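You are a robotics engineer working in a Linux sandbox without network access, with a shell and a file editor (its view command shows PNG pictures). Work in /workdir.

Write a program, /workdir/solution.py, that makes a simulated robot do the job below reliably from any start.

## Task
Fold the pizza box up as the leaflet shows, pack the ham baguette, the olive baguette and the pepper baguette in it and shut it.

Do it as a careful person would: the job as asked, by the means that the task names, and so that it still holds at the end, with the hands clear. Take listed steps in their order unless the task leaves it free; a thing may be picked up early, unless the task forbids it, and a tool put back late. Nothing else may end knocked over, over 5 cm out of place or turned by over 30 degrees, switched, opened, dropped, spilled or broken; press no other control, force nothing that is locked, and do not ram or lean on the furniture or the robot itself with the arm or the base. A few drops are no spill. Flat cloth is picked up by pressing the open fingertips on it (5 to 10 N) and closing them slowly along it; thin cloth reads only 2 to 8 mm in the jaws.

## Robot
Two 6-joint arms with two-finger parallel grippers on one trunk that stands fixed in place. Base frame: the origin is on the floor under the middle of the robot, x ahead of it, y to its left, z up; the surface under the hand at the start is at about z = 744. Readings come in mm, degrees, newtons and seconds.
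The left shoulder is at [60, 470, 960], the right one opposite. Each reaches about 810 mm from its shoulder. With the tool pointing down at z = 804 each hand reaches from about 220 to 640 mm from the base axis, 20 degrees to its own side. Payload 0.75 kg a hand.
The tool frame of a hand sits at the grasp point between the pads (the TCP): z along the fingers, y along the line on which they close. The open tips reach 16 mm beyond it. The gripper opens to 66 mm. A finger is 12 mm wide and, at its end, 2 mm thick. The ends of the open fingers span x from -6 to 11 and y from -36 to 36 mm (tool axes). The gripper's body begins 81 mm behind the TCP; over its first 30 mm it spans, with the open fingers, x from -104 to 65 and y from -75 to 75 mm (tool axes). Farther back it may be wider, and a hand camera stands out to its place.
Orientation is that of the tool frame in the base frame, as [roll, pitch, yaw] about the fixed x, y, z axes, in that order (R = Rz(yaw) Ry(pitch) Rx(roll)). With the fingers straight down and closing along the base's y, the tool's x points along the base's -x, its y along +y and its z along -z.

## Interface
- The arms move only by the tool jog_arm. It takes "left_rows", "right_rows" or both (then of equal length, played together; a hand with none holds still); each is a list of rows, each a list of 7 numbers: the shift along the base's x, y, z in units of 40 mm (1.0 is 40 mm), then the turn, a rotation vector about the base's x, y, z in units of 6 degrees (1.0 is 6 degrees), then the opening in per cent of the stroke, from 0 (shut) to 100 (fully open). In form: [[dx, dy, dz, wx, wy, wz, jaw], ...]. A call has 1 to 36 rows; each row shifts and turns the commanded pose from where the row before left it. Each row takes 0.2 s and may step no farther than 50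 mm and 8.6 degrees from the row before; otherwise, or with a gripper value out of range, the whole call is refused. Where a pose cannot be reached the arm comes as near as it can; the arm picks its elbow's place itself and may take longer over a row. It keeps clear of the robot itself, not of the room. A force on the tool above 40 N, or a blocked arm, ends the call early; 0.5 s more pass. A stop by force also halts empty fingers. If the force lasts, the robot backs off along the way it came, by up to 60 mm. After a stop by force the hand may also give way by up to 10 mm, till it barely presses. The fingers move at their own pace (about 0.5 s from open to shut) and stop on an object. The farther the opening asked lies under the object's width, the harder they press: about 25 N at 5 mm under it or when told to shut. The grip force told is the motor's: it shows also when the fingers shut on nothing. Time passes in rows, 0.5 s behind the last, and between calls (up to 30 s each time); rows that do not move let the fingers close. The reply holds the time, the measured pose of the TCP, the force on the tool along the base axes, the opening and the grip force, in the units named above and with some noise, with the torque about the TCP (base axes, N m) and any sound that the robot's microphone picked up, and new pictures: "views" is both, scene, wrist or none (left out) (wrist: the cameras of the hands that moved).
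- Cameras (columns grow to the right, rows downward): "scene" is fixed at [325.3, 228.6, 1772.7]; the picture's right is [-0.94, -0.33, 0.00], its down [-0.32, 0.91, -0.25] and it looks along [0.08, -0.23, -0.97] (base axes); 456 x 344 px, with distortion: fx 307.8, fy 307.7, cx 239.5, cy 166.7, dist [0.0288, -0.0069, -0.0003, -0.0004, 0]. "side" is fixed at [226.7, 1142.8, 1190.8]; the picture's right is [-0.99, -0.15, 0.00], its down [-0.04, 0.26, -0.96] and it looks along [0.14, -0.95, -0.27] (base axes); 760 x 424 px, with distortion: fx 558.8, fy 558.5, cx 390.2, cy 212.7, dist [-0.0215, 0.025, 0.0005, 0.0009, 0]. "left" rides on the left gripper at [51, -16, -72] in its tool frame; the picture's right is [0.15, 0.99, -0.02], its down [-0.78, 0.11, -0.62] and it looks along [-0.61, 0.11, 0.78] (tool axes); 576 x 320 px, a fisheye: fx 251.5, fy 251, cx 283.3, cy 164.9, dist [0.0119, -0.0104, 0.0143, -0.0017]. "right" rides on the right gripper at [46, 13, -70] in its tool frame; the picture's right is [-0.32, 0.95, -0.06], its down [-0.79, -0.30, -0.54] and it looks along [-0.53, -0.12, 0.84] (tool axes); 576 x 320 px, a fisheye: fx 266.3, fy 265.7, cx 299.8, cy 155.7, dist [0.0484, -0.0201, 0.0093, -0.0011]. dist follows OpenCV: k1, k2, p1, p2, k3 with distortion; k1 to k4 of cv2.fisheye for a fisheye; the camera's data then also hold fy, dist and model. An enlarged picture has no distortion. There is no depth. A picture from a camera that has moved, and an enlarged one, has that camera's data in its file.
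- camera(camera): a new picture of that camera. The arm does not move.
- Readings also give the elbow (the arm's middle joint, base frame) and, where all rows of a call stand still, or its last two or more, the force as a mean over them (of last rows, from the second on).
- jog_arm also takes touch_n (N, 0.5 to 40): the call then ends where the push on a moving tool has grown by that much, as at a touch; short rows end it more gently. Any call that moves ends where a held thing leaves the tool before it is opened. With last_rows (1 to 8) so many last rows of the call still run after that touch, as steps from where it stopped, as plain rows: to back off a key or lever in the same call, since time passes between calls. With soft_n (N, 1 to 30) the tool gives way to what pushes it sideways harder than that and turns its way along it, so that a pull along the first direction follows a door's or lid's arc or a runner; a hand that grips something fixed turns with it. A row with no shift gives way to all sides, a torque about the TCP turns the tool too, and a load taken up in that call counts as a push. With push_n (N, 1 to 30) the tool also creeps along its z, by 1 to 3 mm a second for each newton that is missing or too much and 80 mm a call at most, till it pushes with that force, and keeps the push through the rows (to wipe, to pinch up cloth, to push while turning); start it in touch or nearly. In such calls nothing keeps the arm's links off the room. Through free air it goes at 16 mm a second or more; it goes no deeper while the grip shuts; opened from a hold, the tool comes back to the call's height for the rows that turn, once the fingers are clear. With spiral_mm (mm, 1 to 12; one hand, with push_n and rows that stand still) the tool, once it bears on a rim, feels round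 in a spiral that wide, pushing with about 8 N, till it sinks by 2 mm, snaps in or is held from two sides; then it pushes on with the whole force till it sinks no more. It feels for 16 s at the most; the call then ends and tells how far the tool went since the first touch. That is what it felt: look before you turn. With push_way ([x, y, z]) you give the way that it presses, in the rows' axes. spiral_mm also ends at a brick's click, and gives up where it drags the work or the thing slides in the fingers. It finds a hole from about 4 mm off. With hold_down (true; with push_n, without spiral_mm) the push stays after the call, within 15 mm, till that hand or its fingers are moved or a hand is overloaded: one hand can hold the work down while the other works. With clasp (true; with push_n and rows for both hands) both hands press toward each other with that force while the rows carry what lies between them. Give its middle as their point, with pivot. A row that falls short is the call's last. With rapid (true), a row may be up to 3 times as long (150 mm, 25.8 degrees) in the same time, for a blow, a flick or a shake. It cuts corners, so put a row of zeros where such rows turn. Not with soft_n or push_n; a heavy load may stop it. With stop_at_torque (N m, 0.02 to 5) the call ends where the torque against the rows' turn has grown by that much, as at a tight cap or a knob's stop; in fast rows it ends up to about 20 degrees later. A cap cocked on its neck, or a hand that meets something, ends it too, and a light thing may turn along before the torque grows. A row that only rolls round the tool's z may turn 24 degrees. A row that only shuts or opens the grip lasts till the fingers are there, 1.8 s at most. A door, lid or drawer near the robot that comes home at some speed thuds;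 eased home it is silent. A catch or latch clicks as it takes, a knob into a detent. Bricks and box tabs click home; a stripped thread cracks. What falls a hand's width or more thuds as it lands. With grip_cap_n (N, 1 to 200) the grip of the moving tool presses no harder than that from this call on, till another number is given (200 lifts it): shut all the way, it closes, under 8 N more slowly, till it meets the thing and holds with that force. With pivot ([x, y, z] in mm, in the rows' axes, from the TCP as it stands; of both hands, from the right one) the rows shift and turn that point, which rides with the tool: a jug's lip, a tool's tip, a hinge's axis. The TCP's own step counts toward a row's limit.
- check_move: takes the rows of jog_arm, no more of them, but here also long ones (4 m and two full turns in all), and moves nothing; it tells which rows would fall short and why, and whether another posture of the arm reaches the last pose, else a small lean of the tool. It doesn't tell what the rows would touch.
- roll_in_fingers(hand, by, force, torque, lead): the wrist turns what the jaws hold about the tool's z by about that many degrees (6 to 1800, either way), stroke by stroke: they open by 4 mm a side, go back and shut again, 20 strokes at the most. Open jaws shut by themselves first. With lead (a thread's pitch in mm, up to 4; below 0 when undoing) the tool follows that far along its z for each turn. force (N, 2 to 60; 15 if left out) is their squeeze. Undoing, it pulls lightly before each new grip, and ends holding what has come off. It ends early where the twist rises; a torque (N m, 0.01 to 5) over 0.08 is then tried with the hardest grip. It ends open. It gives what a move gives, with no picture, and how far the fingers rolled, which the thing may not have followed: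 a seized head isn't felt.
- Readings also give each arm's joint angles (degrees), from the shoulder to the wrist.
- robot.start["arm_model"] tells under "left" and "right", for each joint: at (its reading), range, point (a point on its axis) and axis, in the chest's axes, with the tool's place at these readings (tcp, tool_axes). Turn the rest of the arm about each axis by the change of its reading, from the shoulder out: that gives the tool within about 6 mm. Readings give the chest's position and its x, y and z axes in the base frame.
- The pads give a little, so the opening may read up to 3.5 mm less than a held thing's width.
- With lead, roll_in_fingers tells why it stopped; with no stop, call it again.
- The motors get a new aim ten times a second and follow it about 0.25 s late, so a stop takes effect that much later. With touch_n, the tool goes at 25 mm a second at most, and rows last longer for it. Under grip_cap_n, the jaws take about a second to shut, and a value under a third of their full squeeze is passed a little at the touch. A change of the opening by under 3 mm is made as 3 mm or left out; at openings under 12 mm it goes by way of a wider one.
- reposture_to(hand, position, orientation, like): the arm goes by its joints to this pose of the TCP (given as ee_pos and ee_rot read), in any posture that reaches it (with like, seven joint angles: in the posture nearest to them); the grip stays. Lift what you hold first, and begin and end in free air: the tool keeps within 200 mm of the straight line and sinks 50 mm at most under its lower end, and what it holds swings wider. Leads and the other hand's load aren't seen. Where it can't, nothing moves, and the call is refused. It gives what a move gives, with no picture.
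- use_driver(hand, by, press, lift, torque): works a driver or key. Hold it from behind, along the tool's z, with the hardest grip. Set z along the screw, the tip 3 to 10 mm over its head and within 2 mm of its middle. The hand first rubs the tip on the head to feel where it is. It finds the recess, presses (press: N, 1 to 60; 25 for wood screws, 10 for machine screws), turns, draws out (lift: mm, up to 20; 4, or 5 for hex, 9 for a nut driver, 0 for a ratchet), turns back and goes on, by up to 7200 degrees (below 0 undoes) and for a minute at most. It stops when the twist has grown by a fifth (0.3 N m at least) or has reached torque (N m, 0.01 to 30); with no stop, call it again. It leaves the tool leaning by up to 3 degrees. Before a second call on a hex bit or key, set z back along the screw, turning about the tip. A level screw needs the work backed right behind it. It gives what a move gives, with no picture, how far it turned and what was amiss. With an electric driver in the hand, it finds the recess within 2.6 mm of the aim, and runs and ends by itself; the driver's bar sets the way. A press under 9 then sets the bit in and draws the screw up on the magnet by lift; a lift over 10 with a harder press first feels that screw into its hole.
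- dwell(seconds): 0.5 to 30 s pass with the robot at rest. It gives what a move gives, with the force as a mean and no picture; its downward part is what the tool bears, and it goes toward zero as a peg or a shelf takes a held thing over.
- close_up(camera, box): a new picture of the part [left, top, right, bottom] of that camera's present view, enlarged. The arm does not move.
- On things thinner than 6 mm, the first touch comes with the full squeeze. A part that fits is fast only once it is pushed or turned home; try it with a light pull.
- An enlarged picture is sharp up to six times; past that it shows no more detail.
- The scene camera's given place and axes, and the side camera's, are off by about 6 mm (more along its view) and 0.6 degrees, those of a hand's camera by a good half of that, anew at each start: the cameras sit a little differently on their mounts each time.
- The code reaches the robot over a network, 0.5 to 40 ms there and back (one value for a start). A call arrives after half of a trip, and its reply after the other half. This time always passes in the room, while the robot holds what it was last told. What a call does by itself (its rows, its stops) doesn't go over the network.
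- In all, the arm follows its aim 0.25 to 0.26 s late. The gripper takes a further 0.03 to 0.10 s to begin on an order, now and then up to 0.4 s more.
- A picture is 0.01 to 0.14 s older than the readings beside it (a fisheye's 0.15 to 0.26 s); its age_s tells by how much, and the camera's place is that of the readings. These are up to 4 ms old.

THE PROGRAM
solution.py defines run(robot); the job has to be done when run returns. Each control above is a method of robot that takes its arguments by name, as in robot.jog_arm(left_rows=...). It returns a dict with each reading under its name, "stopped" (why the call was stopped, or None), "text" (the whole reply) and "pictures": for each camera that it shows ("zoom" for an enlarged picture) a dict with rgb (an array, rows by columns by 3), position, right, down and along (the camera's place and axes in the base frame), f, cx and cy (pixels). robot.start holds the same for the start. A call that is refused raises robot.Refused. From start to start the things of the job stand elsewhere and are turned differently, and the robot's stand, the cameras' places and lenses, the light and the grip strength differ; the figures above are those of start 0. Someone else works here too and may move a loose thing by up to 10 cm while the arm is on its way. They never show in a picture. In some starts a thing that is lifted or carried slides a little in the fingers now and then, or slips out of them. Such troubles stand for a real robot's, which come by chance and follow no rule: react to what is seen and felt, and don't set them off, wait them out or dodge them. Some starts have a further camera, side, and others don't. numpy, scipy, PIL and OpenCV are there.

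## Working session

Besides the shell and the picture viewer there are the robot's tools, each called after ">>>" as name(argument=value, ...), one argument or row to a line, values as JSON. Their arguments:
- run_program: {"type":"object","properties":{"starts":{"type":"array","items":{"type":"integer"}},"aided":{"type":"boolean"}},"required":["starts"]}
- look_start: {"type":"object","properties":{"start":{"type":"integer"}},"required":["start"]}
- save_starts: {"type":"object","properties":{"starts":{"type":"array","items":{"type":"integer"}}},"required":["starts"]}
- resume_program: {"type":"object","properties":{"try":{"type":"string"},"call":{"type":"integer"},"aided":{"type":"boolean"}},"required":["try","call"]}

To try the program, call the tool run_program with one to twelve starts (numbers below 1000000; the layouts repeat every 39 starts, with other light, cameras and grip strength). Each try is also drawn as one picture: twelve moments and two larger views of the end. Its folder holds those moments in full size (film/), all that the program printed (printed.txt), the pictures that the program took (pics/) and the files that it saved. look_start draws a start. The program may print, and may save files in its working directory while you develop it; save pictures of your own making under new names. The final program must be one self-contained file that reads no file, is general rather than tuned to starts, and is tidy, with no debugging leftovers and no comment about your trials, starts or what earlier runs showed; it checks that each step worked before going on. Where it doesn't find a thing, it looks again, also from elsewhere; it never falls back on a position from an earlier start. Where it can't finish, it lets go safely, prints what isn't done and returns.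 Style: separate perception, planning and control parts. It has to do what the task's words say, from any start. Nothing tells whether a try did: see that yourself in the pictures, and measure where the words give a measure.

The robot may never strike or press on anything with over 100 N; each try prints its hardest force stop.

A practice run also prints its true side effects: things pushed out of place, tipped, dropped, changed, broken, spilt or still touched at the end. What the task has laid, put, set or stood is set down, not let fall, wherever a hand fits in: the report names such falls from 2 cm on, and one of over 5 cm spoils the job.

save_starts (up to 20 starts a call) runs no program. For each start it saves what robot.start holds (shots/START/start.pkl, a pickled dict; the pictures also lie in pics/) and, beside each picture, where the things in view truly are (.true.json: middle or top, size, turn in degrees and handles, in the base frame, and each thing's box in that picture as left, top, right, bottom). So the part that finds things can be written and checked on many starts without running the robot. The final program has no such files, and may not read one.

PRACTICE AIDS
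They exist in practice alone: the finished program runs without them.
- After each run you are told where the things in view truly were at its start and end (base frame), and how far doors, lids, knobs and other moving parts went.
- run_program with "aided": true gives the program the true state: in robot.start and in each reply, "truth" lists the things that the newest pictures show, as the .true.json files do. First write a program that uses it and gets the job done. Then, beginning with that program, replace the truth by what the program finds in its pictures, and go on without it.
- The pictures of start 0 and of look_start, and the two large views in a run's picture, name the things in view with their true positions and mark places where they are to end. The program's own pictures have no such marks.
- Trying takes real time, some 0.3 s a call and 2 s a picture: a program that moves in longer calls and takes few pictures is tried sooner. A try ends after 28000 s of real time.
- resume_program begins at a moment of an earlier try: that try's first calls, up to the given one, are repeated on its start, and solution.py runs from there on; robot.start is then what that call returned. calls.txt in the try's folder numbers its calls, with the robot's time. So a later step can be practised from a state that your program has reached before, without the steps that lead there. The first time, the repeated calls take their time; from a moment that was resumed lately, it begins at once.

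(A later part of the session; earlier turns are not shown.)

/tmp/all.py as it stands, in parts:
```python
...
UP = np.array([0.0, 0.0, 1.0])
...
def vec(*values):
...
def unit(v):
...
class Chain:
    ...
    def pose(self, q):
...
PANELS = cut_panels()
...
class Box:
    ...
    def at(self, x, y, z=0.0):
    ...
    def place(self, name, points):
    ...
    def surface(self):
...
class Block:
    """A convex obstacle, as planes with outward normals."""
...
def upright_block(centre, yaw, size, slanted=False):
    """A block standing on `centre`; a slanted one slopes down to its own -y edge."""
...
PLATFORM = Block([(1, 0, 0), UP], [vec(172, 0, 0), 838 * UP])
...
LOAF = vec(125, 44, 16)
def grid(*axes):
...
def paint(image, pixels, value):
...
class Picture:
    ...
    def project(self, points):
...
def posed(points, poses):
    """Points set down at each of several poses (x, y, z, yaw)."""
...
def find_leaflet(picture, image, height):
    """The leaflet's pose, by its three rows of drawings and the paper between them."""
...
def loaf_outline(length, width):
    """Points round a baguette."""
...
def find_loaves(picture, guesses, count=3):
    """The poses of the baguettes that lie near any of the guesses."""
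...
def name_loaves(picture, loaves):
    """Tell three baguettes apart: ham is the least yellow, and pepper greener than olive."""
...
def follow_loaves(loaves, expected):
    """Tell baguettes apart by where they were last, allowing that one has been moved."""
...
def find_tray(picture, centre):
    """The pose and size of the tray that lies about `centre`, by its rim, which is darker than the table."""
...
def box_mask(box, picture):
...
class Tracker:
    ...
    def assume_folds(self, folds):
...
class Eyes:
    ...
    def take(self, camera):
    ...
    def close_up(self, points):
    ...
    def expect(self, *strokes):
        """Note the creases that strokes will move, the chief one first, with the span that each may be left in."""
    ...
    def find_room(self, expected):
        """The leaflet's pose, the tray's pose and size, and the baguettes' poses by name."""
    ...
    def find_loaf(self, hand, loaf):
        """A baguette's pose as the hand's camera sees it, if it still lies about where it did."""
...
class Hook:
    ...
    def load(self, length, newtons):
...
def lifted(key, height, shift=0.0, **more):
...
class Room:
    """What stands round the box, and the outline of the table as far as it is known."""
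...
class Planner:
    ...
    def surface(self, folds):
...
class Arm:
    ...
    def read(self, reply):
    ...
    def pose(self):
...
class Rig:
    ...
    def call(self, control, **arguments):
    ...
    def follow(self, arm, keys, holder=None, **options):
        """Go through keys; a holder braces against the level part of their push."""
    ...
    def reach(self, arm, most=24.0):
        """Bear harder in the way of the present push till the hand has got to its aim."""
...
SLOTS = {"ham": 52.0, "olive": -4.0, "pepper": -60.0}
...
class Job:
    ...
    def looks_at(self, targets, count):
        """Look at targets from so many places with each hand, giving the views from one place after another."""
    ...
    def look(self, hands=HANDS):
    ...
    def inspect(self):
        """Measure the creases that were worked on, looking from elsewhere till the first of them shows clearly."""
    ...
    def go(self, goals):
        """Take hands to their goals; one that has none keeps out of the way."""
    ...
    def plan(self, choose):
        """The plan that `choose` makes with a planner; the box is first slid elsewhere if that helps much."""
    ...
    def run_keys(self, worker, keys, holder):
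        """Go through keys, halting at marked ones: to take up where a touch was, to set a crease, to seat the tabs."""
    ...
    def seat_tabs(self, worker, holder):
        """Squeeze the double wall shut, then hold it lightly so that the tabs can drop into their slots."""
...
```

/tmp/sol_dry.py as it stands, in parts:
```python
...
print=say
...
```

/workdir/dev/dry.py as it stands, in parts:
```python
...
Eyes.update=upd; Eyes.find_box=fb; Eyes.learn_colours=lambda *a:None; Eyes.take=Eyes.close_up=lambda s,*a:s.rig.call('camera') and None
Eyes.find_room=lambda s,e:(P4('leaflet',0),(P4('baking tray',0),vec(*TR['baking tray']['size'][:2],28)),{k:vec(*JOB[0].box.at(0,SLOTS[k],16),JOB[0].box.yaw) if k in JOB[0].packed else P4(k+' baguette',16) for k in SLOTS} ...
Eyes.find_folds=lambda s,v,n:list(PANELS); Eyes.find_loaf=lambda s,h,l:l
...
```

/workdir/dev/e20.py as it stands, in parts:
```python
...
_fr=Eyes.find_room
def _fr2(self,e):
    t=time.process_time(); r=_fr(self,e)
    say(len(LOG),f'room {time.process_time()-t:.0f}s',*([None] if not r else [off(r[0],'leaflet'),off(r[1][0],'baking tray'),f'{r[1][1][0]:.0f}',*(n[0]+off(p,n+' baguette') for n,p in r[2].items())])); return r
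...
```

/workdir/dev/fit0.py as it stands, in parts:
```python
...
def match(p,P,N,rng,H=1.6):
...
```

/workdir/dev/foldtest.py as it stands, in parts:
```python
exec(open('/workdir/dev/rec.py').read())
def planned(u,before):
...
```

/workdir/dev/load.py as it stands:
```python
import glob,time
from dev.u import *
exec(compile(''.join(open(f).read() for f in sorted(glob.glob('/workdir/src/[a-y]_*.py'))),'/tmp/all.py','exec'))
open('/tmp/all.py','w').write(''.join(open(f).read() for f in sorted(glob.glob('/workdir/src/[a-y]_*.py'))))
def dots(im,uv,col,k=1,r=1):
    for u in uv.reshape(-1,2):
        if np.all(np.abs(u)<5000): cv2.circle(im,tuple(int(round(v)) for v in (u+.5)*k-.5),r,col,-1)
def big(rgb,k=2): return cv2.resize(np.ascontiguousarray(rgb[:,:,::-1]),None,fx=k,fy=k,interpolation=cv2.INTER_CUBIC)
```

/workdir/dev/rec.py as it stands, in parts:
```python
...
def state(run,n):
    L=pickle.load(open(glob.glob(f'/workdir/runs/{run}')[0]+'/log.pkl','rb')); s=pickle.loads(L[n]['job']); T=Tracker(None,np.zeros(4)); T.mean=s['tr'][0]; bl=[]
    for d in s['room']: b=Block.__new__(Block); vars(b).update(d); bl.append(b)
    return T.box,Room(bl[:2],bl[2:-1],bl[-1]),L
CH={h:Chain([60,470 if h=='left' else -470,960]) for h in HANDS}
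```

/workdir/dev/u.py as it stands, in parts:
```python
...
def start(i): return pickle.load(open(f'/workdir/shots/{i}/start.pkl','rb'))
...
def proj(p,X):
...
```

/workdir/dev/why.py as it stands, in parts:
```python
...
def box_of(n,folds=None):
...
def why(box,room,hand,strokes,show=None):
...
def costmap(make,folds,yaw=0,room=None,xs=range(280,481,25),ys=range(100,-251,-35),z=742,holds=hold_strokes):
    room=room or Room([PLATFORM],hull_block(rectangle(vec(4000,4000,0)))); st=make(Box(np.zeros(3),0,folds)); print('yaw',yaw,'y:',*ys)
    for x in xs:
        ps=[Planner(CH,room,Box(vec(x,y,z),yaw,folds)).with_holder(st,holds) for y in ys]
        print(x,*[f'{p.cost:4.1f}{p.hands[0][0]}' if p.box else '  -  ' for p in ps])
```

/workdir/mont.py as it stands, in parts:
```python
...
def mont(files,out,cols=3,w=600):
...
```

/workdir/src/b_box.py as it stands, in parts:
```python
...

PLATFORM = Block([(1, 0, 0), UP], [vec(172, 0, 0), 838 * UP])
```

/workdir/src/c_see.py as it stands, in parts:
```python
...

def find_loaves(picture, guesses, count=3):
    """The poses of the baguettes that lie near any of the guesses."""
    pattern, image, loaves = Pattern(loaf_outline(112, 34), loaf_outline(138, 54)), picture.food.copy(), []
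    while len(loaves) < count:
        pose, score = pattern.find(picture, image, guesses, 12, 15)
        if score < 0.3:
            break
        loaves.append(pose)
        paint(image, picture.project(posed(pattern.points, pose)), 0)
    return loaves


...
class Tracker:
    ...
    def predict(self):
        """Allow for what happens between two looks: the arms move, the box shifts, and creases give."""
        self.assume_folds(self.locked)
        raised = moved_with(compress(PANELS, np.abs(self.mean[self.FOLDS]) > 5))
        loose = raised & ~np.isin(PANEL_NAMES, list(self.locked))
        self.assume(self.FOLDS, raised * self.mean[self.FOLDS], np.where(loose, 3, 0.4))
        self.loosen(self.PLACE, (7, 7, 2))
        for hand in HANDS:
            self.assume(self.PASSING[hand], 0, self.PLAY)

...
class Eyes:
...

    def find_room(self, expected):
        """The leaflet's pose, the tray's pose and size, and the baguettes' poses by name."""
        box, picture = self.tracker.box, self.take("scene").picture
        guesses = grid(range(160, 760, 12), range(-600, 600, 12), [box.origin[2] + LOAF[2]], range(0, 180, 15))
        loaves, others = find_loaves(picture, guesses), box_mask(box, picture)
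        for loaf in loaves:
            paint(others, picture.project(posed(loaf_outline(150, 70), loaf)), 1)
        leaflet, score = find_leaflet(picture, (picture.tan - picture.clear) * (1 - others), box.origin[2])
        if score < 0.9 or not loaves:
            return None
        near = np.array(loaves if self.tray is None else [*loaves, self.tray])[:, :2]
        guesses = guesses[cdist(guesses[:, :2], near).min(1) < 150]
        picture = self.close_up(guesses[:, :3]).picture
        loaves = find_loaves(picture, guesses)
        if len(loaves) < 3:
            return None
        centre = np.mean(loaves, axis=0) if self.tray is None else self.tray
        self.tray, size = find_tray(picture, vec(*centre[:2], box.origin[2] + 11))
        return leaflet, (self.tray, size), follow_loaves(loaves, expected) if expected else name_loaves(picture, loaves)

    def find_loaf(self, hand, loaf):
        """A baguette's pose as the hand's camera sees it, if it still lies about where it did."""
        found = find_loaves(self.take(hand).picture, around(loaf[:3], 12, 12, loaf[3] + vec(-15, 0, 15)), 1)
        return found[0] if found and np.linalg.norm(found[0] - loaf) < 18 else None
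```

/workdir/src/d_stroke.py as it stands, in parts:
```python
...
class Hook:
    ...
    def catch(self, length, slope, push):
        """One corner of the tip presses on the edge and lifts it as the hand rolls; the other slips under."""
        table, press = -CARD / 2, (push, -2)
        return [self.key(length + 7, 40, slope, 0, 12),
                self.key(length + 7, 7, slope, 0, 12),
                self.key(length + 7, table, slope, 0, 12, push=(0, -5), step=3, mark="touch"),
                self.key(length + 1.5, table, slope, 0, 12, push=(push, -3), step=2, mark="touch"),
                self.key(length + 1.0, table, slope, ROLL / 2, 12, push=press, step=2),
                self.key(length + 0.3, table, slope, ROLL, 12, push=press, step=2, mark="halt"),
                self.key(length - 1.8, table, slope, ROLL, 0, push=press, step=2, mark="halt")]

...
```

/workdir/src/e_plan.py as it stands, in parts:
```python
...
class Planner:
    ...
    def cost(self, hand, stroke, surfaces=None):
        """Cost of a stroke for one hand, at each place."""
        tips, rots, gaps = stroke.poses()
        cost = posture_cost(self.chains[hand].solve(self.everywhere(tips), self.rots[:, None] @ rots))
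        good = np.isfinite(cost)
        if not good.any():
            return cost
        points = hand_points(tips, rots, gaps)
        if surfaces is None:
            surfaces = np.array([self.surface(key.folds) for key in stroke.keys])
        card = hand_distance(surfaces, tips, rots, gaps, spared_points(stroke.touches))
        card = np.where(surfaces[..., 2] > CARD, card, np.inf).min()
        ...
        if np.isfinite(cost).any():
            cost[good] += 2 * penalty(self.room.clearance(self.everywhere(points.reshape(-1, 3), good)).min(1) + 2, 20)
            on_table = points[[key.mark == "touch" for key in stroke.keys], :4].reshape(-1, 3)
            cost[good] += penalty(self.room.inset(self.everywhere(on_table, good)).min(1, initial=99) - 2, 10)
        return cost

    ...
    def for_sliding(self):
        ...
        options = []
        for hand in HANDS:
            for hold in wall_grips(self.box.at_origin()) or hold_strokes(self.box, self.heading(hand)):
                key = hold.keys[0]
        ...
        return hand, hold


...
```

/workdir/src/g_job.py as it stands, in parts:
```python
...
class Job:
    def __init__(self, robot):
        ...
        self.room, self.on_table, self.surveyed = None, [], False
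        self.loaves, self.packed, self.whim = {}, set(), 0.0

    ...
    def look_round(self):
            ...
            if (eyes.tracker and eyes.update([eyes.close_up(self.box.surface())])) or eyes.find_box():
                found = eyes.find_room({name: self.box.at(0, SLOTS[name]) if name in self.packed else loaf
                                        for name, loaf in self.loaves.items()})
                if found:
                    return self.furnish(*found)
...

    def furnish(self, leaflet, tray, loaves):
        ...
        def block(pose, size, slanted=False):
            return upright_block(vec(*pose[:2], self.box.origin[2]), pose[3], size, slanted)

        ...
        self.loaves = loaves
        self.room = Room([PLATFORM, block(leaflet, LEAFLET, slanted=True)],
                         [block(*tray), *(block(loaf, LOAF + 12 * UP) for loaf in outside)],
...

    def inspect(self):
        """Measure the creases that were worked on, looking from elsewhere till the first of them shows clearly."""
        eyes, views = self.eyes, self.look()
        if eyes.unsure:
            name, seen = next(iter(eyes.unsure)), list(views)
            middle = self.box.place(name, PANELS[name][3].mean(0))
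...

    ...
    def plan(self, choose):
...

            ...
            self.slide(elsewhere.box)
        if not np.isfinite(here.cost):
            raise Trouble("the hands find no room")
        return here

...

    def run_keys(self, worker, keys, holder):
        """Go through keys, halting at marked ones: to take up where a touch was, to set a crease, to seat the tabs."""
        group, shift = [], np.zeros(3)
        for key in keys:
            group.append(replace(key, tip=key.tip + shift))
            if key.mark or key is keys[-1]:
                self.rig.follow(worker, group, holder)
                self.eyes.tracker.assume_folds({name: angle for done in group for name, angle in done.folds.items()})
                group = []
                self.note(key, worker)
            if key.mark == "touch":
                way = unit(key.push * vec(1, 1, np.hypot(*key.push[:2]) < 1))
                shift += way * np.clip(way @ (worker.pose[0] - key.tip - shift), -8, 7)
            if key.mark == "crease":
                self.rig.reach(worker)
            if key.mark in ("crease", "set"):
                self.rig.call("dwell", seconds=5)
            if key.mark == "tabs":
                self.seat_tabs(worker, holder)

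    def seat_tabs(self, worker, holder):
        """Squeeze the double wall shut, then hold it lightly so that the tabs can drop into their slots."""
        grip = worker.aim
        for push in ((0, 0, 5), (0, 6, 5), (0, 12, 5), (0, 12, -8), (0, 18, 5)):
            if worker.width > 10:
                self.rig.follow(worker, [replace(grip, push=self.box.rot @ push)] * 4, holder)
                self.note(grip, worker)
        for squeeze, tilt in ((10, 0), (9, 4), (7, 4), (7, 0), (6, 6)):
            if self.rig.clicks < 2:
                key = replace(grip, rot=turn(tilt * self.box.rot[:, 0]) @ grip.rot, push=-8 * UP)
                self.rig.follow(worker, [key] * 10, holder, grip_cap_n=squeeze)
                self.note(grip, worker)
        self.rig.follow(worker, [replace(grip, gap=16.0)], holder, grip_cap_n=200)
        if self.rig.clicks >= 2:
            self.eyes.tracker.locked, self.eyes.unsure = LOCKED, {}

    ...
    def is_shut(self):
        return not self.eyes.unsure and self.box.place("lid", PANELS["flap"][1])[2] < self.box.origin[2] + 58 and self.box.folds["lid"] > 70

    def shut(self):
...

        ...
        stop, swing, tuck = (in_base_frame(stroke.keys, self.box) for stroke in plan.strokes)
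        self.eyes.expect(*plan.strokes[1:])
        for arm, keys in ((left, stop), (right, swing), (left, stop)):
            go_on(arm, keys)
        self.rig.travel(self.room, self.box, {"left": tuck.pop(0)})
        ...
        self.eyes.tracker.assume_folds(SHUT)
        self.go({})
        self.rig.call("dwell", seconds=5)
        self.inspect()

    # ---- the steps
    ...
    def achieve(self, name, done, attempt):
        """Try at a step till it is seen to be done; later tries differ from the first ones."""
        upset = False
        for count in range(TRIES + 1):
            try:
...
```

```bash
cd /workdir && ls runs/053_start25/film runs/053_start4/film | head -40 | tr '\n' ' '; ls shots/25/pics shots/4/pics | tr '\n' ' '; cat dev/top2.py; python3 mont.py /tmp/m.png 2 700 shots/25/pics/000_scene.png start0/pics/000_side.png
```

```text
runs/053_start25/film: 00_0s.png 01_80s.png 02_203s.png 03_386s.png 04_650s.png 05_854s.png 06_1080s.png 07_1092s.png 08_1104s.png 09_1110s.png 10_1116s.png 11_1123s.png  runs/053_start4/film: 00_0s.png 01_37s.png 02_115s.png 03_192s.png 04_281s.png 05_384s.png 06_528s.png 07_632s.png 08_747s.png 09_901s.png 10_1173s.png 11_1273s.png shots/25/pics: 000_left.json 000_left.png 000_left.true.json 000_right.json 000_right.png 000_right.true.json 000_scene.json 000_scene.png 000_scene.true.json 000_side.json 000_side.png 000_side.true.json  shots/4/pics: 000_left.json 000_left.png 000_left.true.json 000_right.json 000_right.png 000_right.true.json 000_scene.json 000_scene.png 000_scene.true.json 000_side.json 000_side.png 000_side.true.json exec(open('/workdir/dev/load.py').read())
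R=pickle.load(open('/workdir/dev/rooms.pkl','rb')); ims=[]
for i in map(int,sys.argv[1:]):
    s=start(i); t=truth(i); o,a=boxpose(t); k=3.
    im=rect(s['pictures']['scene'],[900,500,o[2]],[0,-k,0],[-k,0,0],430,300)
    px=lambda P:np.int32(np.c_[(500-P[:,1])/k,(900-P[:,0])/k].round())
    for n in('leaflet','baking tray'):
        l=t.get(n,R[i][n]); cv2.polylines(im,[cv2.convexHull(px(posed(rectangle(vec(*l['size'])),vec(*l['centre'],l['yaw']))))],True,(0,0,255))
    B=Box(o,np.degrees(a))
    for n,p in PANELS.items(): cv2.polylines(im,[px(B.place(n,p[3]))],True,(255,0,0))
    cv2.polylines(im,[px(np.array([[172,500],[172,-800]]))],False,(0,255,255))
    for x in range(200,900,100):
        for y in range(-700,500,100): cv2.circle(im,tuple(px(np.array([[x,y]]))[0].tolist()),2 if y==0 or x==400 else 1,(0,255,0),-1)
    cv2.putText(im,f'{i} {o[:2].round()} {np.degrees(a):.0f}',(4,14),0,.5,(0,255,255)); ims.append(im)
mont(ims,'/tmp/m.png',3,560)
```

View /tmp/m.png

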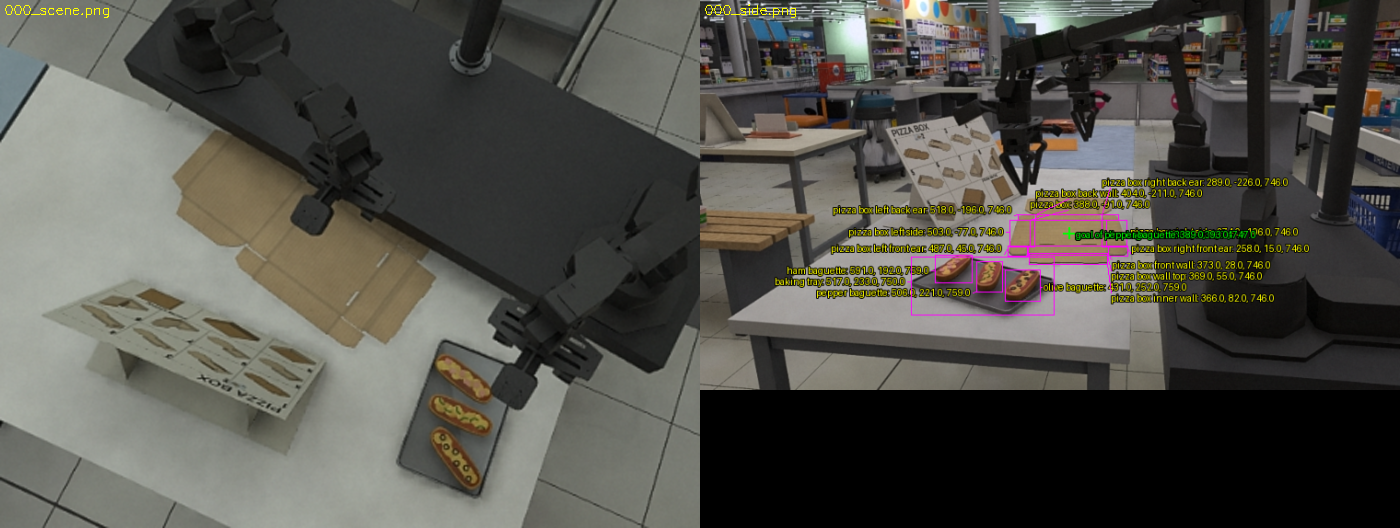

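```bash
cd /workdir && cat > /tmp/a.py <<'E'
exec(open('/workdir/dev/why.py').read())
ims=[]
for n in (25,4,34):
    P=start(n)['pictures']
    if 'side' not in P: continue
    p=P['side']; b=box_of(n); im=big(p['rgb'],4)
    for y in (600,-600):
      for z in (760,800,833): dots(im,proj(p,[[170,y,z]]),(0,0,255),4,3)
    u=(proj(p,[200,0,770])*4).astype(int); im=np.pad(im,((400,400),(400,400),(0,0)))[u[1]+400-200:u[1]+400+330,u[0]+400-400:u[0]+400+400]; ims.append(im); print(n,p['position'])
mont(ims,'/tmp/m.png',3,480)
print([(n,round(box_of(n).surface()[:,0].min()),round(box_of(n).origin[2])) for n in range(39) if box_of(n).surface()[:,0].min()<175])
E
./py /tmp/a.py
```

```text
25 [   83. -1141.  1414.]
4 [ 140.  673. 1077.]
34 [ -52. -928. 1060.]
[(1, 152, 734), (2, 164, 737), (4, 111, 742), (6, -17, 732), (10, 140, 743), (11, 141, 749), (13, 100, 737), (14, 162, 748), (17, 137, 746), (19, 167, 745), (20, 139, 740), (22, 138, 744), (25, 125, 747), (26, 133, 745), (31, 152, 747), (34, 145, 749), (36, 142, 742), (37, 167, 746)]
```

View /tmp/m.png

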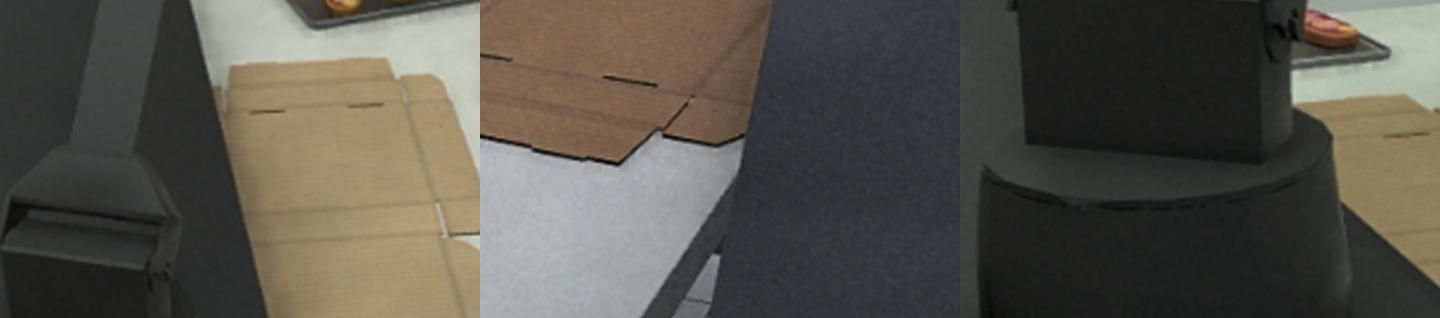

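```bash
cd /workdir && cat > /tmp/e.py <<'E'
from dev.ed import *
sub('b_box','''PLATFORM = Block([(1, 0, 0), UP], [vec(172, 0, 0), 838 * UP])''','''def platform_blocks(table_height):
    """The robot's platform, with the margin that it keeps from it; flat card fits a little way under its front."""
    return [Block([(1, 0, 0), UP, -UP], [vec(180, 0, 0), 845 * UP, (table_height + 12) * UP]),
            Block([(1, 0, 0), UP], [vec(100, 0, 0), 845 * UP])]''')
sub('g_job','Room([PLATFORM, block','Room([*platform_blocks(self.box.origin[2]), block',
'''    def inspect(self):
        """Measure the creases that were worked on, looking from elsewhere till the first of them shows clearly."""
        eyes, views = self.eyes, self.look()
''','''    def inspect(self, *earlier):
        """Measure the creases that were worked on, looking from elsewhere till the first of them shows clearly."""
        eyes, views = self.eyes, self.look()
''','next(iter(eyes.unsure)), list(views)','next(iter(eyes.unsure)), [*earlier, *views]',
'''        self.go({})
        self.rig.call("dwell", seconds=5)
        self.inspect()
''','''        from_near = [views[-1] for views in self.looks_at([self.box.at(0, 80, 45)], 2)]
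        self.go({})
        self.inspect(*from_near)
''','''        return not self.eyes.unsure and self.box.place("lid", PANELS["flap"][1])[2] < self.box.origin[2] + 58 and self.box.folds["lid"] > 70
''','''        return not self.eyes.unsure and self.box.folds["back"] + self.box.folds["lid"] > 173.5
''','''                found = eyes.find_room({name: self.box.at(0, SLOTS[name]) if name in self.packed else loaf
                                        for name, loaf in self.loaves.items()})
''','''                expected = {name: self.box.at(0, SLOTS[name]) if name in self.packed else loaf
                            for name, loaf in self.loaves.items()}
                found = eyes.find_room(expected, 0 if self.covered else len(SLOTS))
''','self.loaves, self.packed, self.whim = {}, set(), 0.0','self.loaves, self.packed, self.covered, self.whim = {}, set(), False, 0.0',
'''        self.eyes.expect(*plan.strokes[1:])
''','''        self.eyes.expect(*plan.strokes[1:])
        self.covered = True
''')
cut('c_see','    def find_room(','    def find_loaf(','''    def find_room(self, expected, count):
        """The leaflet's pose, the tray's pose and size, and the poses by name of the `count` baguettes in sight."""
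        box, picture = self.tracker.box, self.take("scene").picture
        guesses = grid(range(160, 760, 12), range(-600, 600, 12), [box.origin[2] + LOAF[2]], range(0, 180, 15))
        loaves, others = find_loaves(picture, guesses, count), box_mask(box, picture)
        for loaf in loaves:
            paint(others, picture.project(posed(loaf_outline(150, 70), loaf)), 1)
        leaflet, score = find_leaflet(picture, (picture.tan - picture.clear) * (1 - others), box.origin[2])
        near = loaves if self.tray is None else [*loaves, self.tray]
        if score < 0.9 or not near:
            return None
        guesses = guesses[cdist(guesses[:, :2], np.array(near)[:, :2]).min(1) < 150]
        picture = self.close_up(guesses[:, :3]).picture
        loaves = find_loaves(picture, guesses, count)
        if len(loaves) < count:
            return None
        centre = np.mean(loaves, axis=0) if self.tray is None else self.tray
        self.tray, size = find_tray(picture, vec(*centre[:2], box.origin[2] + 11))
        named = name_loaves(picture, loaves) if loaves and not expected else follow_loaves(loaves, expected)
        return leaflet, (self.tray, size), named

''')
sub('c_see','def find_loaves(picture, guesses, count=3):','def find_loaves(picture, guesses, count):')
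sub('dev/e20.py','def _fr2(self,e):','def _fr2(self,*e):','_fr(self,e)','_fr(self,*e)')
sub('dev/dry.py','Eyes.find_room=lambda s,e:','Eyes.find_room=lambda s,e,c:')
sub('dev/dbg.py','Room(bl[:2],bl[2:-1],bl[-1])','Room(bl[:3],bl[3:-1],bl[-1])')
sub('dev/rec.py','Room(bl[:2],bl[2:-1],bl[-1])','Room(bl[:3],bl[3:-1],bl[-1])')
sub('dev/why.py','Room([PLATFORM]','Room(platform_blocks(742)')
E
./py /tmp/e.py; ./mk dev/e20.py; ./dryall 4 34 37 13 20 25 32 8;  ./part 053_start37 517 560 150 | grep -v "fold "; ./part 053_start8 523 550 150 | grep -v "fold "
```

```text
4: near:None near:None near:None near:None near:None near:None near:None near:None near:None near:None near:None near:None near:None near:None | Not done: raising the sides, turning the front ears in, raising the front wall, locking the front wall, turning the back ears in, raising the back wall, turning the wings in, creasing the wings, turning the flap in, packing the ham baguette, packing the olive baguette, packing the pepper baguette, shutting the box (it does not come right). 110 s; cpu 85
34: near:15.9 near:12.7 near:10.1 near:9.6 ear:1.5 ear:5.8 ear:4.3 ear:5.8 back:3.6 wing:2.8 wing:3.0 in_turn:3.8 |  711 s; cpu 43
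37: near:6.2 near:6.3 ear:7.5 ear:4.1 ear:7.5 ear:5.7 front:2.0 front:3.0 ear:9.0 ear:5.0 ear:9.0 ear:8.4 wing:3.7 for_packing:4.7 for_packing:4.3 in_turn:4.6 |  724 s; cpu 45
13: near:5.7 ear:7.5 ear:3.8 front:1.9 front:3.1 ear:9.8 ear:4.7 ear:9.8 ear:7.8 wing:3.8 for_packing:5.9 for_packing:6.8 for_packing:4.1 in_turn:4.1 |  726 s; cpu 41
20: near:10.2 near:9.8 near:8.4 near:8.5 ear:1.8 wing:3.3 for_packing:4.0 in_turn:3.8 |  679 s; cpu 49
25: near:None near:12.7 near:10.6 near:9.7 ear:1.6 ear:4.2 ear:4.6 ear:4.2 |  682 s; cpu 58
32: near:5.2 front:2.0 front:2.7 ear:5.2 ear:4.0 ear:5.2 wing:3.5 for_packing:4.0 in_turn:4.0 |  711 s; cpu 34
8: near:6.2 near:5.6 ear:2.8 ear:3.9 front:2.3 ear:5.1 wing:4.0 for_packing:4.4 in_turn:4.4 |  719 s; cpu 41
517 room 3s -0,2,-3 0,4,0 151 h4,4,0 o2,3,0 p3,5,-1
== 517 packing the olive baguette
 plan for_packing P=1 0.4s 0.9 [ 343. -113.] 6 right sc0.9
520 loaf [ 0.4 -0.4 0. -0.5]
522 end t998 box=338,-117,6 | 1 1 2 w41 g3 p0
 # 523 ['stopped in row 6 (right hand): the held thing left the tool']
Trouble in packing the olive baguette: stopped in row 6 (right hand): the held thing left the tool
526 s200/202 d 5 4 -1 0 far back ear:92/85 near back ear:89/84 near wing:77/87
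528 room 3s -0,2,-3 -0,4,0 151 h4,4,0 o2,2,0 p3,4,-1
 plan for_packing P=1 0.3s 1.1 [ 343. -113.] 6 right sc0.9
531 loaf None
Trouble in packing the olive baguette: it is not where it was
533 s200/202 d 5 4 -1 0 far back ear:92/85 near back ear:89/84 near wing:77/87
535 room 3s -1,2,-4 -0,4,0 151 h4,4,0 o2,2,0 p3,4,-1
 plan for_packing P=1 0.4s 1.8 [ 343. -113.] 6 right sc1.3
538 loaf [ 0.4 -1.1 0. 0. ]
540 end t1038 | -1 1 1 w40 g3 p0
544 s126/128 r26/37 d 5 3 -1 0 far back ear:92/85 near back ear:88/84 near wing:77/87
545 end t1049 | -1 -1 1 w41 g3 p0
548 s199/202 d 5 4 -1 0 far back ear:92/85 near back ear:88/84 near wing:77/87
550 room 3s 1,4,-3 -1,4,0 151 h4,4,0 o4,4,0 p3,4,-1
== 550 packing the pepper baguette
 plan for_packing P=1 0.5s 4.8 [ 343. -113.] 6 right sc3.3
552 s199/202 d 5 4 -1 0 far back ear:92/85 near back ear:88/84 near wing:77/87
554 room 3s -0,2,-4 -0,4,0 151 h4,4,0 o4,4,0 p3,4,-1
 plan for_packing P=483 0.7s 5.7 [295. -89.] -3 left sc2.0
557 loaf [0. 1.5 0. 0.5]
559 end t1078 | 0 3 5 w41 g4 p0
523 room 3s 6,22,0 -3,6,1 164 h2,6,0 o1,6,0 p-3,6,1
== 523 packing the pepper baguette
 plan for_packing P=1 0.2s 1.3 [355. -29.] 40 left sc0.9
526 loaf [ 1.1 6. 0. -0.5]
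528 end t958 | -3 -1 -1 w44 g5 p0
 # 529 ['stopped in row 8 (left hand): the held thing left the tool']
Trouble in packing the pepper baguette: stopped in row 8 (left hand): the held thing left the tool
532 s188/193 d 2 7 -1 1 far back ear:89/84 near wing:90/86
534 room 3s 6,21,0 -3,6,1 164 h2,6,0 o1,6,0 p-2,6,1
 plan for_packing P=1 0.3s 1.6 [355. -29.] 40 left sc1.1
537 loaf [-1.1 1.1 0. 0. ]
539 end t980 | -1 1 -1 w45 g4 p0
543 s157/159 l23/31 d 2 7 -1 1 far back ear:89/84 near wing:90/86
544 end t989 | 1 -5 11 w45 g4 p0
547 s191/195 d 2 7 -1 1 far back ear:90/84 near wing:90/86
549 room 3s 6,22,0 -4,7,1 164 h2,6,0 o2,6,1 p0,7,-0
== 549 shutting the box
 plan in_turn P=1 0.0s inf [355. -29.] 40 left sc1.5 sc0.5 sc0.0
```

```bash
cd /workdir && cat dev/res.py; grep -n "plan near P=1 \|crease" runs/053_start4/out.txt | head -8 | cut -c1-140; ./part 053_start4 105 135 100 | grep -v plan; ./part 053_start37 110 136 130 | grep -v "room"; python3 - <<'E'
import pickle
for r,n,k in (('37',523,'olive'),('8',529,'pepper')):
    L=pickle.load(open(f'/workdir/runs/053_start{r}/log.pkl','rb'))
    for e in L[n-2:n+1]:
        h='left' if 'left_rows' in e['kw'] else 'right'
        print(e['time'],e[h+'_ee_pos'],e[h+'_grip_width'],e[h+'_gripper_force'],e['extra'][k+' baguette']['centre'],[l for l in e['text'].split('\n') if 'heard' in l])
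E
```

```text
# emits the state of run RUN after call N as source, for resume_program (job state: as it was when call N+1 returned)
import sys,pickle,glob,base64,zlib,os
run,n=sys.argv[1].split(':'); n=int(n); d=glob.glob(f'/workdir/runs/{run}*')[0]; L=pickle.load(open(d+'/log.pkl','rb')); e=L[n-1]; nx=L[min(n,len(L)-1)]
st=d.split('start')[1].split('_')[0]; s=pickle.load(open(sorted(glob.glob(f'/workdir/runs/*start{st}/start.pkl')+glob.glob(f'/workdir/runs/*start{st}_*/start.pkl'))[-1],'rb'))
for h in e['st']: e['st'][h]['zero']=nx['st'][h]['zero']
print("RESUME=pickle.loads(__import__('zlib').decompress(__import__('base64').b64decode(%r)))"%base64.b64encode(zlib.compress(pickle.dumps(dict(n=n,st=e['st'],job=nx['job'],extra=e.get('extra'),TF=e.get('TF',{}),arm_model=s['arm_model'],cams={k:dict(v,rgb=v['rgb']*0+99) for k,v in s['pictures'].items() if k in('scene','side')})))))
20: plan near P=1 0.0s None
23:63 crease t94 box=298,-200,-12 Ls=140 Lfe=-8 Lbe=-8 | 5 2 4 w26 g0 p14
29: plan near P=1 0.0s None
36: plan near P=1 0.2s None
43: plan near P=1 0.2s 24.2 [ 379. -274.] -9 right sc0.5 [-113.    1.] hold [  0. 135.] [ 0.2 -0.6]
49:117 crease t200 box=379,-277,-8 Ls=86 Lfe=-13 Lbe=-13 | -1 -2 -6 w26 g0 p14
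55: plan near P=1 0.2s 22.8 [ 381. -278.] -8 right sc0.5 [-113.    1.] hold [  0. 135.] [ 0.2 -0.6]
61:140 crease t248 box=380,-280,-8 | -1 -4 -5 w26 g0 p14
105 room 4s 0,-5,-2 3,-0,0 171 h6,-2,-1 o6,-1,0 p5,-1,-0
110 s205/208 l113/142 r76/77 d 3 -1 -3 -1 
117 crease t200 box=379,-277,-8 Ls=86 Lfe=-13 Lbe=-13 | -1 -2 -6 w26 g0 p14
124 s188/191 l94/122 r74/78 d 3 -1 -3 -1 near:88/0 near front ear:-20/0 near back ear:-20/0
 fold near: 0 (16) true 0
 fold near front ear: -7 (1) true 0
 fold near back ear: -1 (1) true 0
124 s204/215 l117/145 r89/95 d 3 -1 -3 -1 near front ear:-20/0 near back ear:-20/0
126 s247/271 d 3 -1 -3 0 near front ear:-19/0 near back ear:-20/0
128 room 3s -2,-4,-2 3,-0,0 171 h6,-2,-1 o6,-1,0 p6,-1,-0
133 s201/215 l112/143 r67/89 d 3 -1 -3 -1 near front ear:-19/0 near back ear:-19/0
112 s182/189 l121/146 r85/86 d 4 3 -3 0 
119 crease t213 box=386,-226,-5 Ls=90 Lfe=-38 Lbe=-38 | -2 -3 -6 w27 g0 p14
126 s145/154 l100/121 r67/68 d 4 2 -2 0 near:88/0 near front ear:-20/0 near back ear:-20/0
 fold near: 0 (25) true 0
 fold near front ear: 1 (3) true 0
 fold near back ear: -2 (5) true 0
126 s192/212 l124/146 r89/99 d 4 2 -2 0 near front ear:-20/0
 plan near P=1 0.2s 18.8 [ 389. -223.] -4 right sc0 [-114. 1.] hold [50. 96.] [ 0.5 -0.5]
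128 s260/284 d 5 3 -2 0 near front ear:-19/0
 plan near P=66 0.5s 18.2 [ 377. -222.] -4 right sc0.2 [-114. 39.] hold [50. 96.] [ 0.2 -0.6]
 plan near P=1788 4.3s 16.9 [ 393. -246.] -7 right sc0 [-114. 39.] hold [ 50. 135.] [ 0.5 -0.5]
135 s139/157 l64/70 r94/115 d 4 3 -2 0 near front ear:-18/0
998.1 [366.6, 88.2, 766.2] 41.0 2.7 [364.0, 100.0, 759.0] []
1000.0 [367.9, 89.7, 833.0] 28.8 0.1 [364.0, 98.0, 759.0] []
1002.1 [360.3, 81.1, 867.4] 38.7 0.1 [364.0, 98.0, 759.0] []
957.6 [434.3, 235.1, 756.1] 44.4 5.0 [430.0, 236.0, 744.0] []
960.3 [424.8, 174.2, 819.7] 26.2 0.1 [431.0, 225.0, 744.0] []
962.4 [425.2, 179.2, 865.5] 36.0 0.1 [431.0, 225.0, 744.0] []
```

```bash
cd /workdir && ./py dev/tr.py 053_start4 113 117 near; ./py dev/tr.py 053_start4 136 140 near; ./py dev/tr.py 053_start37 115 119 near; grep -n "plan near P=1 \|crease" runs/053_start37/out.txt | sed -n 3,12p | cut -c1-130; ./py dev/tr.py 053_start34 60 64 far
```

```text
n call near
113 j8 0 | r at -114 4 3 e -1 -1 4 w66/66 g0 p 0 0 -5 
114 j4 0 | r at -105 7 5 e 3 2 2 w66/66 g1 p 18 0 -3 
115 j12 -0 | r at -96 7 7 e 9 1 2 w66/66 g0 p 18 0 -2 
116 j6 -0 | r at -94 0 7 e 9 0 2 w66/66 g0 p 18 0 -2 
117 j25 0 | r at -47 -4 18 e -1 -2 -6 w26/26 g0 p 2 0 -14 
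n call near
136 j8 0 | r at -112 2 2 e 0 -2 3 w66/66 g0 p 0 0 -5 
137 j3 0 | r at -106 5 4 e 1 1 2 w66/66 g0 p 18 0 -3 
138 j12 -0 | r at -97 7 7 e 8 1 2 w66/66 g0 p 18 0 -2 
139 j6 -0 | r at -96 0 7 e 8 1 2 w66/66 g0 p 18 0 -2 
140 j25 0 | r at -47 -6 18 e -1 -4 -5 w26/26 g0 p 2 0 -14 
n call near
115 j8 0 | r at -112 -33 2 e 0 -3 2 w64/66 g1 p 0 0 -5 
116 j3 0 | r at -104 -29 5 e 4 -1 3 w65/66 g4 p 18 0 -3 
117 j12 0 | r at -94 -27 7 e 10 0 3 w64/66 g0 p 18 0 -2 
118 j6 0 | r at -92 -37 7 e 10 0 3 w64/66 g0 p 18 0 -2 
119 j25 0 | r at -47 -39 17 e -2 -3 -6 w27/26 g0 p 2 0 -14 
29: plan near P=1 0.0s None
36: plan near P=1 0.2s 23.2 [ 387. -244.] -11 right sc0.5 [-113.    1.] hold [ 25. 135.] [ 0.2 -0.6]
43: plan near P=1 0.2s 18.4 [ 387. -219.] -5 right sc0.5 [-113.  -37.] hold [25. 96.] [ 0.2 -0.6]
49:119 crease t213 box=386,-226,-5 Ls=90 Lfe=-38 Lbe=-38 | -2 -3 -6 w27 g0 p14
55: plan near P=1 0.2s 18.8 [ 389. -223.] -4 right sc0.0 [-114.    1.] hold [50. 96.] [ 0.5 -0.5]
74: plan near P=1 0.2s 23.6 [ 377. -202.] -4 right sc0.5 [-113.    1.] hold [  0. 135.] [-0.1 -0.5]
81: plan near P=1 0.7s 6.1 [ 388. -195.] -16 left sc0.0 [-114.   76.] hold [50. 66.] [0. 0.]
87:180 crease t340 box=389,-200,-14 Rs=140 Rfe=-5 Rbe=-4 | -4 -1 3 w26 g2 p14
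109:216 crease t401 box=341,-200,-5 Rs=82 Rfe=133 Rbe=-13 | -0 2 2 w39 g1 p0
119:236 crease t448 box=342,-201,-4 Rs=79 Ls=86 Rfe=77 Lfe=130 | -1 3 1 w39 g0 p0
n call far
60 j8 -0 | r at 110 1 4 e 0 0 1 w66/66 g0 p 0 0 -5 
61 j3 0 | r at 105 3 4 e 0 2 0 w66/66 g0 p -18 0 -3 
62 j12 5 | r at 105 3 7 e 0 2 1 w66/66 g0 p -18 0 -2 
63 j6 5 | r at 104 9 7 e 1 1 1 w66/66 g0 p -18 0 -2 
64 j25 139 | r at 52 11 28 e 5 2 4 w26/26 g0 p -2 0 -14 
```

```bash
cd /workdir && cat > dev/sides.py <<'E'
import sys,glob,re
for d in sorted(sum((glob.glob(f'/workdir/runs/{a}') for a in sys.argv[1:]),[])):
    P={}; out=[]; seen=None
    for l in open(d+'/out.txt'):
        if m:=re.match(r' plan (near|far) P=1 \S+ ([\d.]+) \[(.*?)\] (\S+) (\S+) sc(\S+) \[(.*?)\]',l): P[m[1]]=f"{m[1][0]}{m[5][0].upper()} {','.join(v.rstrip('.') for v in m[3].split())},{m[4]} sc{m[6]} y{m[7].split()[1].rstrip('.')}"; seen=None
        if m:=re.match(r'\s*# \d+ .*(out of reach|force on)',l): out.append('!'+m[1][:3])
        if (m:=re.match(r'  fold (near|far): .* true (\S+)',l)) and not seen: seen=1; out.append(P[m[1]]+' ->'+m[2]+';')
    print(d.split('/')[-1],*out)
E
python3 dev/sides.py '052*' '053*'
```

```text
052_start0 !for fR 388,-89,8 sc0.5 y-76 ->0; fR 389,-92,7 sc0.5 y-76 ->86; !for nL 441,-46,-11 sc0.0 y-37 ->1; nL 442,-47,-11 sc0.0 y-37 ->87;
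052_start12 nL 431,-71,2 sc0.0 y39 ->90; fL 366,2,27 sc0.0 y39 ->87;
052_start34 fR 296,-111,-5 sc0.5 y-1 ->87; nL 363,-27,-11 sc0.5 y39 ->86; !out !out
052_start37 fR 343,-235,-8 sc0.0 y37 ->93; nR 387,-218,-5 sc0.5 y-37 ->0; nR 390,-222,-4 sc0.5 y1 ->0; nR 392,-225,-4 sc0.5 y1 ->88;
052_start4 fR 302,-197,-12 sc0.0 y37 ->93; nR 377,-222,-3 sc0.5 y39 ->85; !for !for !for !for !for
052_start8 fR 420,-218,0 sc0.5 y37 ->91; nL 416,-176,-18 sc0.0 y76 ->87; !for !for !for !for !for !for
053_start12 nL 426,-70,2 sc0.0 y39 ->87; fR 346,-114,2 sc0.0 y-39 ->93;
053_start25 fR 282,-25,-5 sc0.0 y-39 ->93; nL 375,-20,2 sc0.5 y-37 ->87;
053_start34 fR 296,-110,-5 sc0.5 y-1 ->87; !out nL 355,-67,-12 sc0.5 y39 ->0; !out nL 349,-80,-12 sc0.5 y76 ->0; !out nL 352,-93,-13 sc0.5 y76 ->0; !out nL 345,-106,-13 sc0.5 y76 ->0; !out nL 353,-110,-13 sc0.5 y39 ->0; !out nL 346,-121,-13 sc0.5 y76 ->0; !out nL 342,-134,-14 sc0.5 y76 ->0;
053_start37 fR 343,-235,-8 sc0.0 y37 ->93; nR 387,-219,-5 sc0.5 y-37 ->0; !out nR 389,-223,-4 sc0.0 y1 ->0; nL 388,-195,-16 sc0.0 y76 ->87; !for
053_start4 fR 301,-196,-12 sc0.0 y37 ->86; nR 379,-274,-9 sc0.5 y1 ->0; nR 381,-278,-8 sc0.5 y1 ->0; nR 383,-282,-8 sc0.5 y1 ->0; nR 391,-280,-7 sc0.5 y1 ->82;
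053_start8 fR 419,-218,0 sc0.5 y37 ->91; nL 416,-177,-19 sc0.0 y76 ->87;
```

```bash
cd /workdir && cat > dev/catches.py <<'E'
# per catch: hand, push, (inward, up) errors at: lateral touch / roll / unskew; fold reached
import sys,glob,pickle,numpy as np
for d in sorted(sum((glob.glob(f'/workdir/runs/{a}') for a in sys.argv[1:]),[])):
    L=[e for e in pickle.load(open(d+'/log.pkl','rb')) if e and e['name']=='jog_arm']; out=[]
    for i,e in enumerate(L[:-4]):
        for h in('left','right'):
            p=e['st'][h]['push']; p0=L[i-1]['st'][h]['push']
            if abs(p0[2]+5)<.01 and np.hypot(*p0[:2])<.1 and np.hypot(*p[:2])>9:
                w=np.r_[p[:2],0]/np.hypot(*p[:2]); E=[x['st'][h]['pose'][0]-x['st'][h]['aim'][0] for x in L[i:i+3]]
                ch={k:v-e['TF'][k] for k,v in L[i+3]['TF'].items()}; k=max(ch,key=ch.get)
                out.append(f"{h[0].upper()}{np.hypot(*p[:2]):.0f} "+'/'.join(f'{x@w:.0f},{x[2]:.1f}' for x in E[:2])+f" {k[:4] if ch[k]>2 else 'FAIL'}")
    print(d[-11:],' | '.join(out))
E
python3 dev/catches.py '052*' '053*'
```

```text
/052_start0 R18 -3,0.0/-1,-2.2 FAIL | R18 -3,-0.3/-1,-1.2 far | L18 1,0.2/-1,2.0 FAIL | L18 1,-0.0/-0,1.7 near | L13 -2,-0.2/0,1.0 fron | R11 -1,0.4/-0,1.2 lid
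052_start12 L18 2,-0.2/-0,2.1 near | L18 -2,0.4/0,1.1 far | L13 -2,0.7/-1,1.8 fron | R11 -6,-0.2/3,-1.0 FAIL
052_start34 R18 -0,-0.1/-0,1.0 far | L18 1,-0.0/-1,1.1 near | L13 -1,0.0/-0,1.3 fron
052_start37 R18 -0,-0.4/-0,1.0 far | R18 3,3.1/10,2.4 FAIL | R18 9,4.6/9,3.7 FAIL | R18 3,0.4/-1,0.5 near | L13 1,0.3/1,2.1 fron | R11 -2,-0.1/1,-1.0 lid
/052_start4 R18 -1,0.1/0,0.6 far | R18 0,2.0/1,-1.2 near | L13 -4,0.0/-0,2.1 fron
/052_start8 R18 -1,-0.1/-0,0.3 far | L18 2,-0.2/-0,1.0 near | L13 -4,-0.4/0,-0.3 fron
053_start12 L18 2,-0.3/0,2.1 near | R18 -1,0.4/-0,1.2 far | L13 -1,0.0/-1,1.0 fron | R11 -4,0.2/1,-1.2 lid
053_start25 R18 0,0.0/-1,1.3 far | L18 2,0.2/-0,1.6 near | L13 -2,-0.4/-1,1.2 fron | L13 5,0.5/9,2.2 fron | R11 -1,0.5/1,-0.8 lid
053_start34 R18 -0,-0.0/-0,1.0 far
053_start37 R18 -1,-0.2/0,1.0 far | R18 4,2.8/10,2.8 FAIL | L18 0,-0.6/-0,1.2 near | L13 -3,-0.1/1,-0.3 fron | R11 -4,0.4/1,-0.9 FAIL
/053_start4 R18 -1,-0.2/0,0.5 far | R18 3,2.3/9,2.3 FAIL | R18 1,1.9/8,2.5 FAIL | R18 1,1.9/9,2.2 FAIL | R18 1,1.6/1,-1.0 near | L13 -2,-0.2/-0,1.0 fron | R11 -2,0.0/0,1.0 FAIL
/053_start8 R18 -0,-0.2/-0,0.8 far | L18 1,-0.1/-1,1.5 near | L13 -1,-0.3/1,2.0 fron | R11 -5,0.1/1,-0.5 FAIL
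```

```bash
cd /workdir && cat > /tmp/e.py <<'E'
from dev.ed import *
sub('c_see','np.abs(self.mean[self.FOLDS]) > 5','self.mean[self.FOLDS] > 7')
sub('d_stroke','step=3, mark="touch"','step=3, mark="table"','step=2, mark="touch"','step=2, mark="edge"')
sub('e_plan','key.mark == "touch"','key.mark == "table"')
cut('g_job','    def run_keys(','    def seat_tabs','''    def run_keys(self, worker, keys, holder):
        """Go through keys, halting at marked ones: to take up where a touch was, to set a crease, to seat the tabs."""
        placed, done, shift, sink = [], 0, np.zeros(3), 0.0
        for key in keys:
            level = key.push * (1, 1, 0)
            placed.append(replace(key, tip=key.tip + shift - sink * np.linalg.norm(level) * UP))
            if key.mark or key is keys[-1]:
                self.rig.follow(worker, placed[done:], holder)
                for passed in placed[done:]:
                    self.eyes.tracker.assume_folds(passed.folds)
                done = len(placed)
                self.note(key, worker)
            if key.mark == "edge":
                sink = self.keep_down(worker, holder, *placed[-2:]) / np.linalg.norm(level)
            if key.mark in ("table", "edge"):
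                way = UP if key.mark == "table" else unit(level)
                shift += way * np.clip(way @ (worker.pose[0] - placed[-1].tip), -8, 7)
            if key.mark == "crease":
                self.rig.reach(worker)
            if key.mark in ("crease", "set"):
                self.rig.call("dwell", seconds=5)
            if key.mark == "tabs":
                self.seat_tabs(worker, holder)

    def keep_down(self, worker, holder, beside, against):
        """If a fingertip rides up as it pushes on an edge, set it on again and aim lower; returns how much lower."""
        depth = 0.0
        for _ in range(3):
            rise = worker.pose[0][2] - against.tip[2]
            if rise > 1:
                depth += rise + 1
                self.rig.follow(worker, [lifted(beside, 5), beside, replace(against, tip=against.tip - depth * UP)], holder)
        return depth

''')
sub('g_job','''            return upright_block(vec(*pose[:2], self.box.origin[2]), pose[3], size, slanted)''','''            return upright_block(vec(*pose[:2], self.box.origin[2]), pose[3], size - self.brush * vec(2, 2, 0), slanted)''',
'''        if not np.isfinite(here.cost):
            raise''','''        if not np.isfinite(here.cost):
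            self.brush = min(self.brush + 5, 15)
            raise''',
'''        self.loaves, self.packed, self.covered, self.whim = {}, set(), False, 0.0
''','''        self.loaves, self.packed, self.covered = {}, set(), False
        self.whim = 0.0  # how far chance may sway the choice of a stroke
        self.brush = 0.0  # by how many mm loose things may be brushed, where there is no other way
''','''        upset = False
        for count''','''        upset, self.brush = False, 0.0
        for count''')
E
./py /tmp/e.py; ./mk dev/e20.py; ./dryall 4 37; grep "plan near P" /tmp/dry/4.txt | cut -c1-120
```

```text
4: near:None near:None near:None near:None near:28.7 near:26.7 near:27.1 near:11.5 near:10.9 near:37.0 ear:6.0 ear:4.2 ear:5.9 front:1.7 front:2.7 ear:4.6 ear:4.2 ear:4.6 wing:3.4 for_packing:4.6 for_packing:2.2 |  754 s; cpu 139
37: near:6.2 near:6.3 ear:7.5 ear:4.1 ear:7.5 ear:5.7 front:2.0 front:3.0 ear:9.0 ear:5.0 ear:9.0 ear:8.4 wing:3.7 for_packing:4.7 for_packing:4.3 in_turn:4.6 |  724 s; cpu 82
 plan near P=1 0.1s None
 plan near P=1 0.1s None
 plan near P=227 3.3s None
 plan near P=1922 15.5s None
 plan near P=1 0.1s None
 plan near P=265 3.6s None
 plan near P=1777 12.4s None
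 plan near P=1 0.1s None
 plan near P=305 3.9s 28.7 [ 382. -269.] -12 right sc0.5 [-113.    1.] hold [  0. 135.] [ 0.2 -0.6]
 plan near P=2042 15.0s 26.7 [ 382. -253.] -12 right sc0.5 [-113.    1.] hold [  0. 135.] [ 0.2 -0.6]
 plan near P=1 0.2s 26.7 [ 382. -253.] -12 right sc0.5 [-113.    1.] hold [ 25. 135.] [ 0.2 -0.6]
 plan near P=170 1.0s 27.1 [ 382. -253.] -12 right sc0.5 [-113.    1.] hold [ 25. 135.] [ 0.2 -0.6]
 plan near P=1227 10.6s 11.5 [ 362. -221.] -27 left sc0.0 [-114.   76.] hold [25. 33.] [-0.   0.7]
 plan near P=1 1.1s 9.7 [ 362. -221.] -27 left sc0.0 [-114.   76.] hold [50. 66.] [0. 0.]
 plan near P=150 2.5s 10.9 [ 362. -221.] -27 left sc0.0 [-114.   76.] hold [50. 66.] [0. 0.]
 plan near P=764 3.8s 37.0 [ 394. -261.] -9 right sc0.5 [-113.  -37.] hold [ 25. 135.] [ 0.4 -0.5]
```

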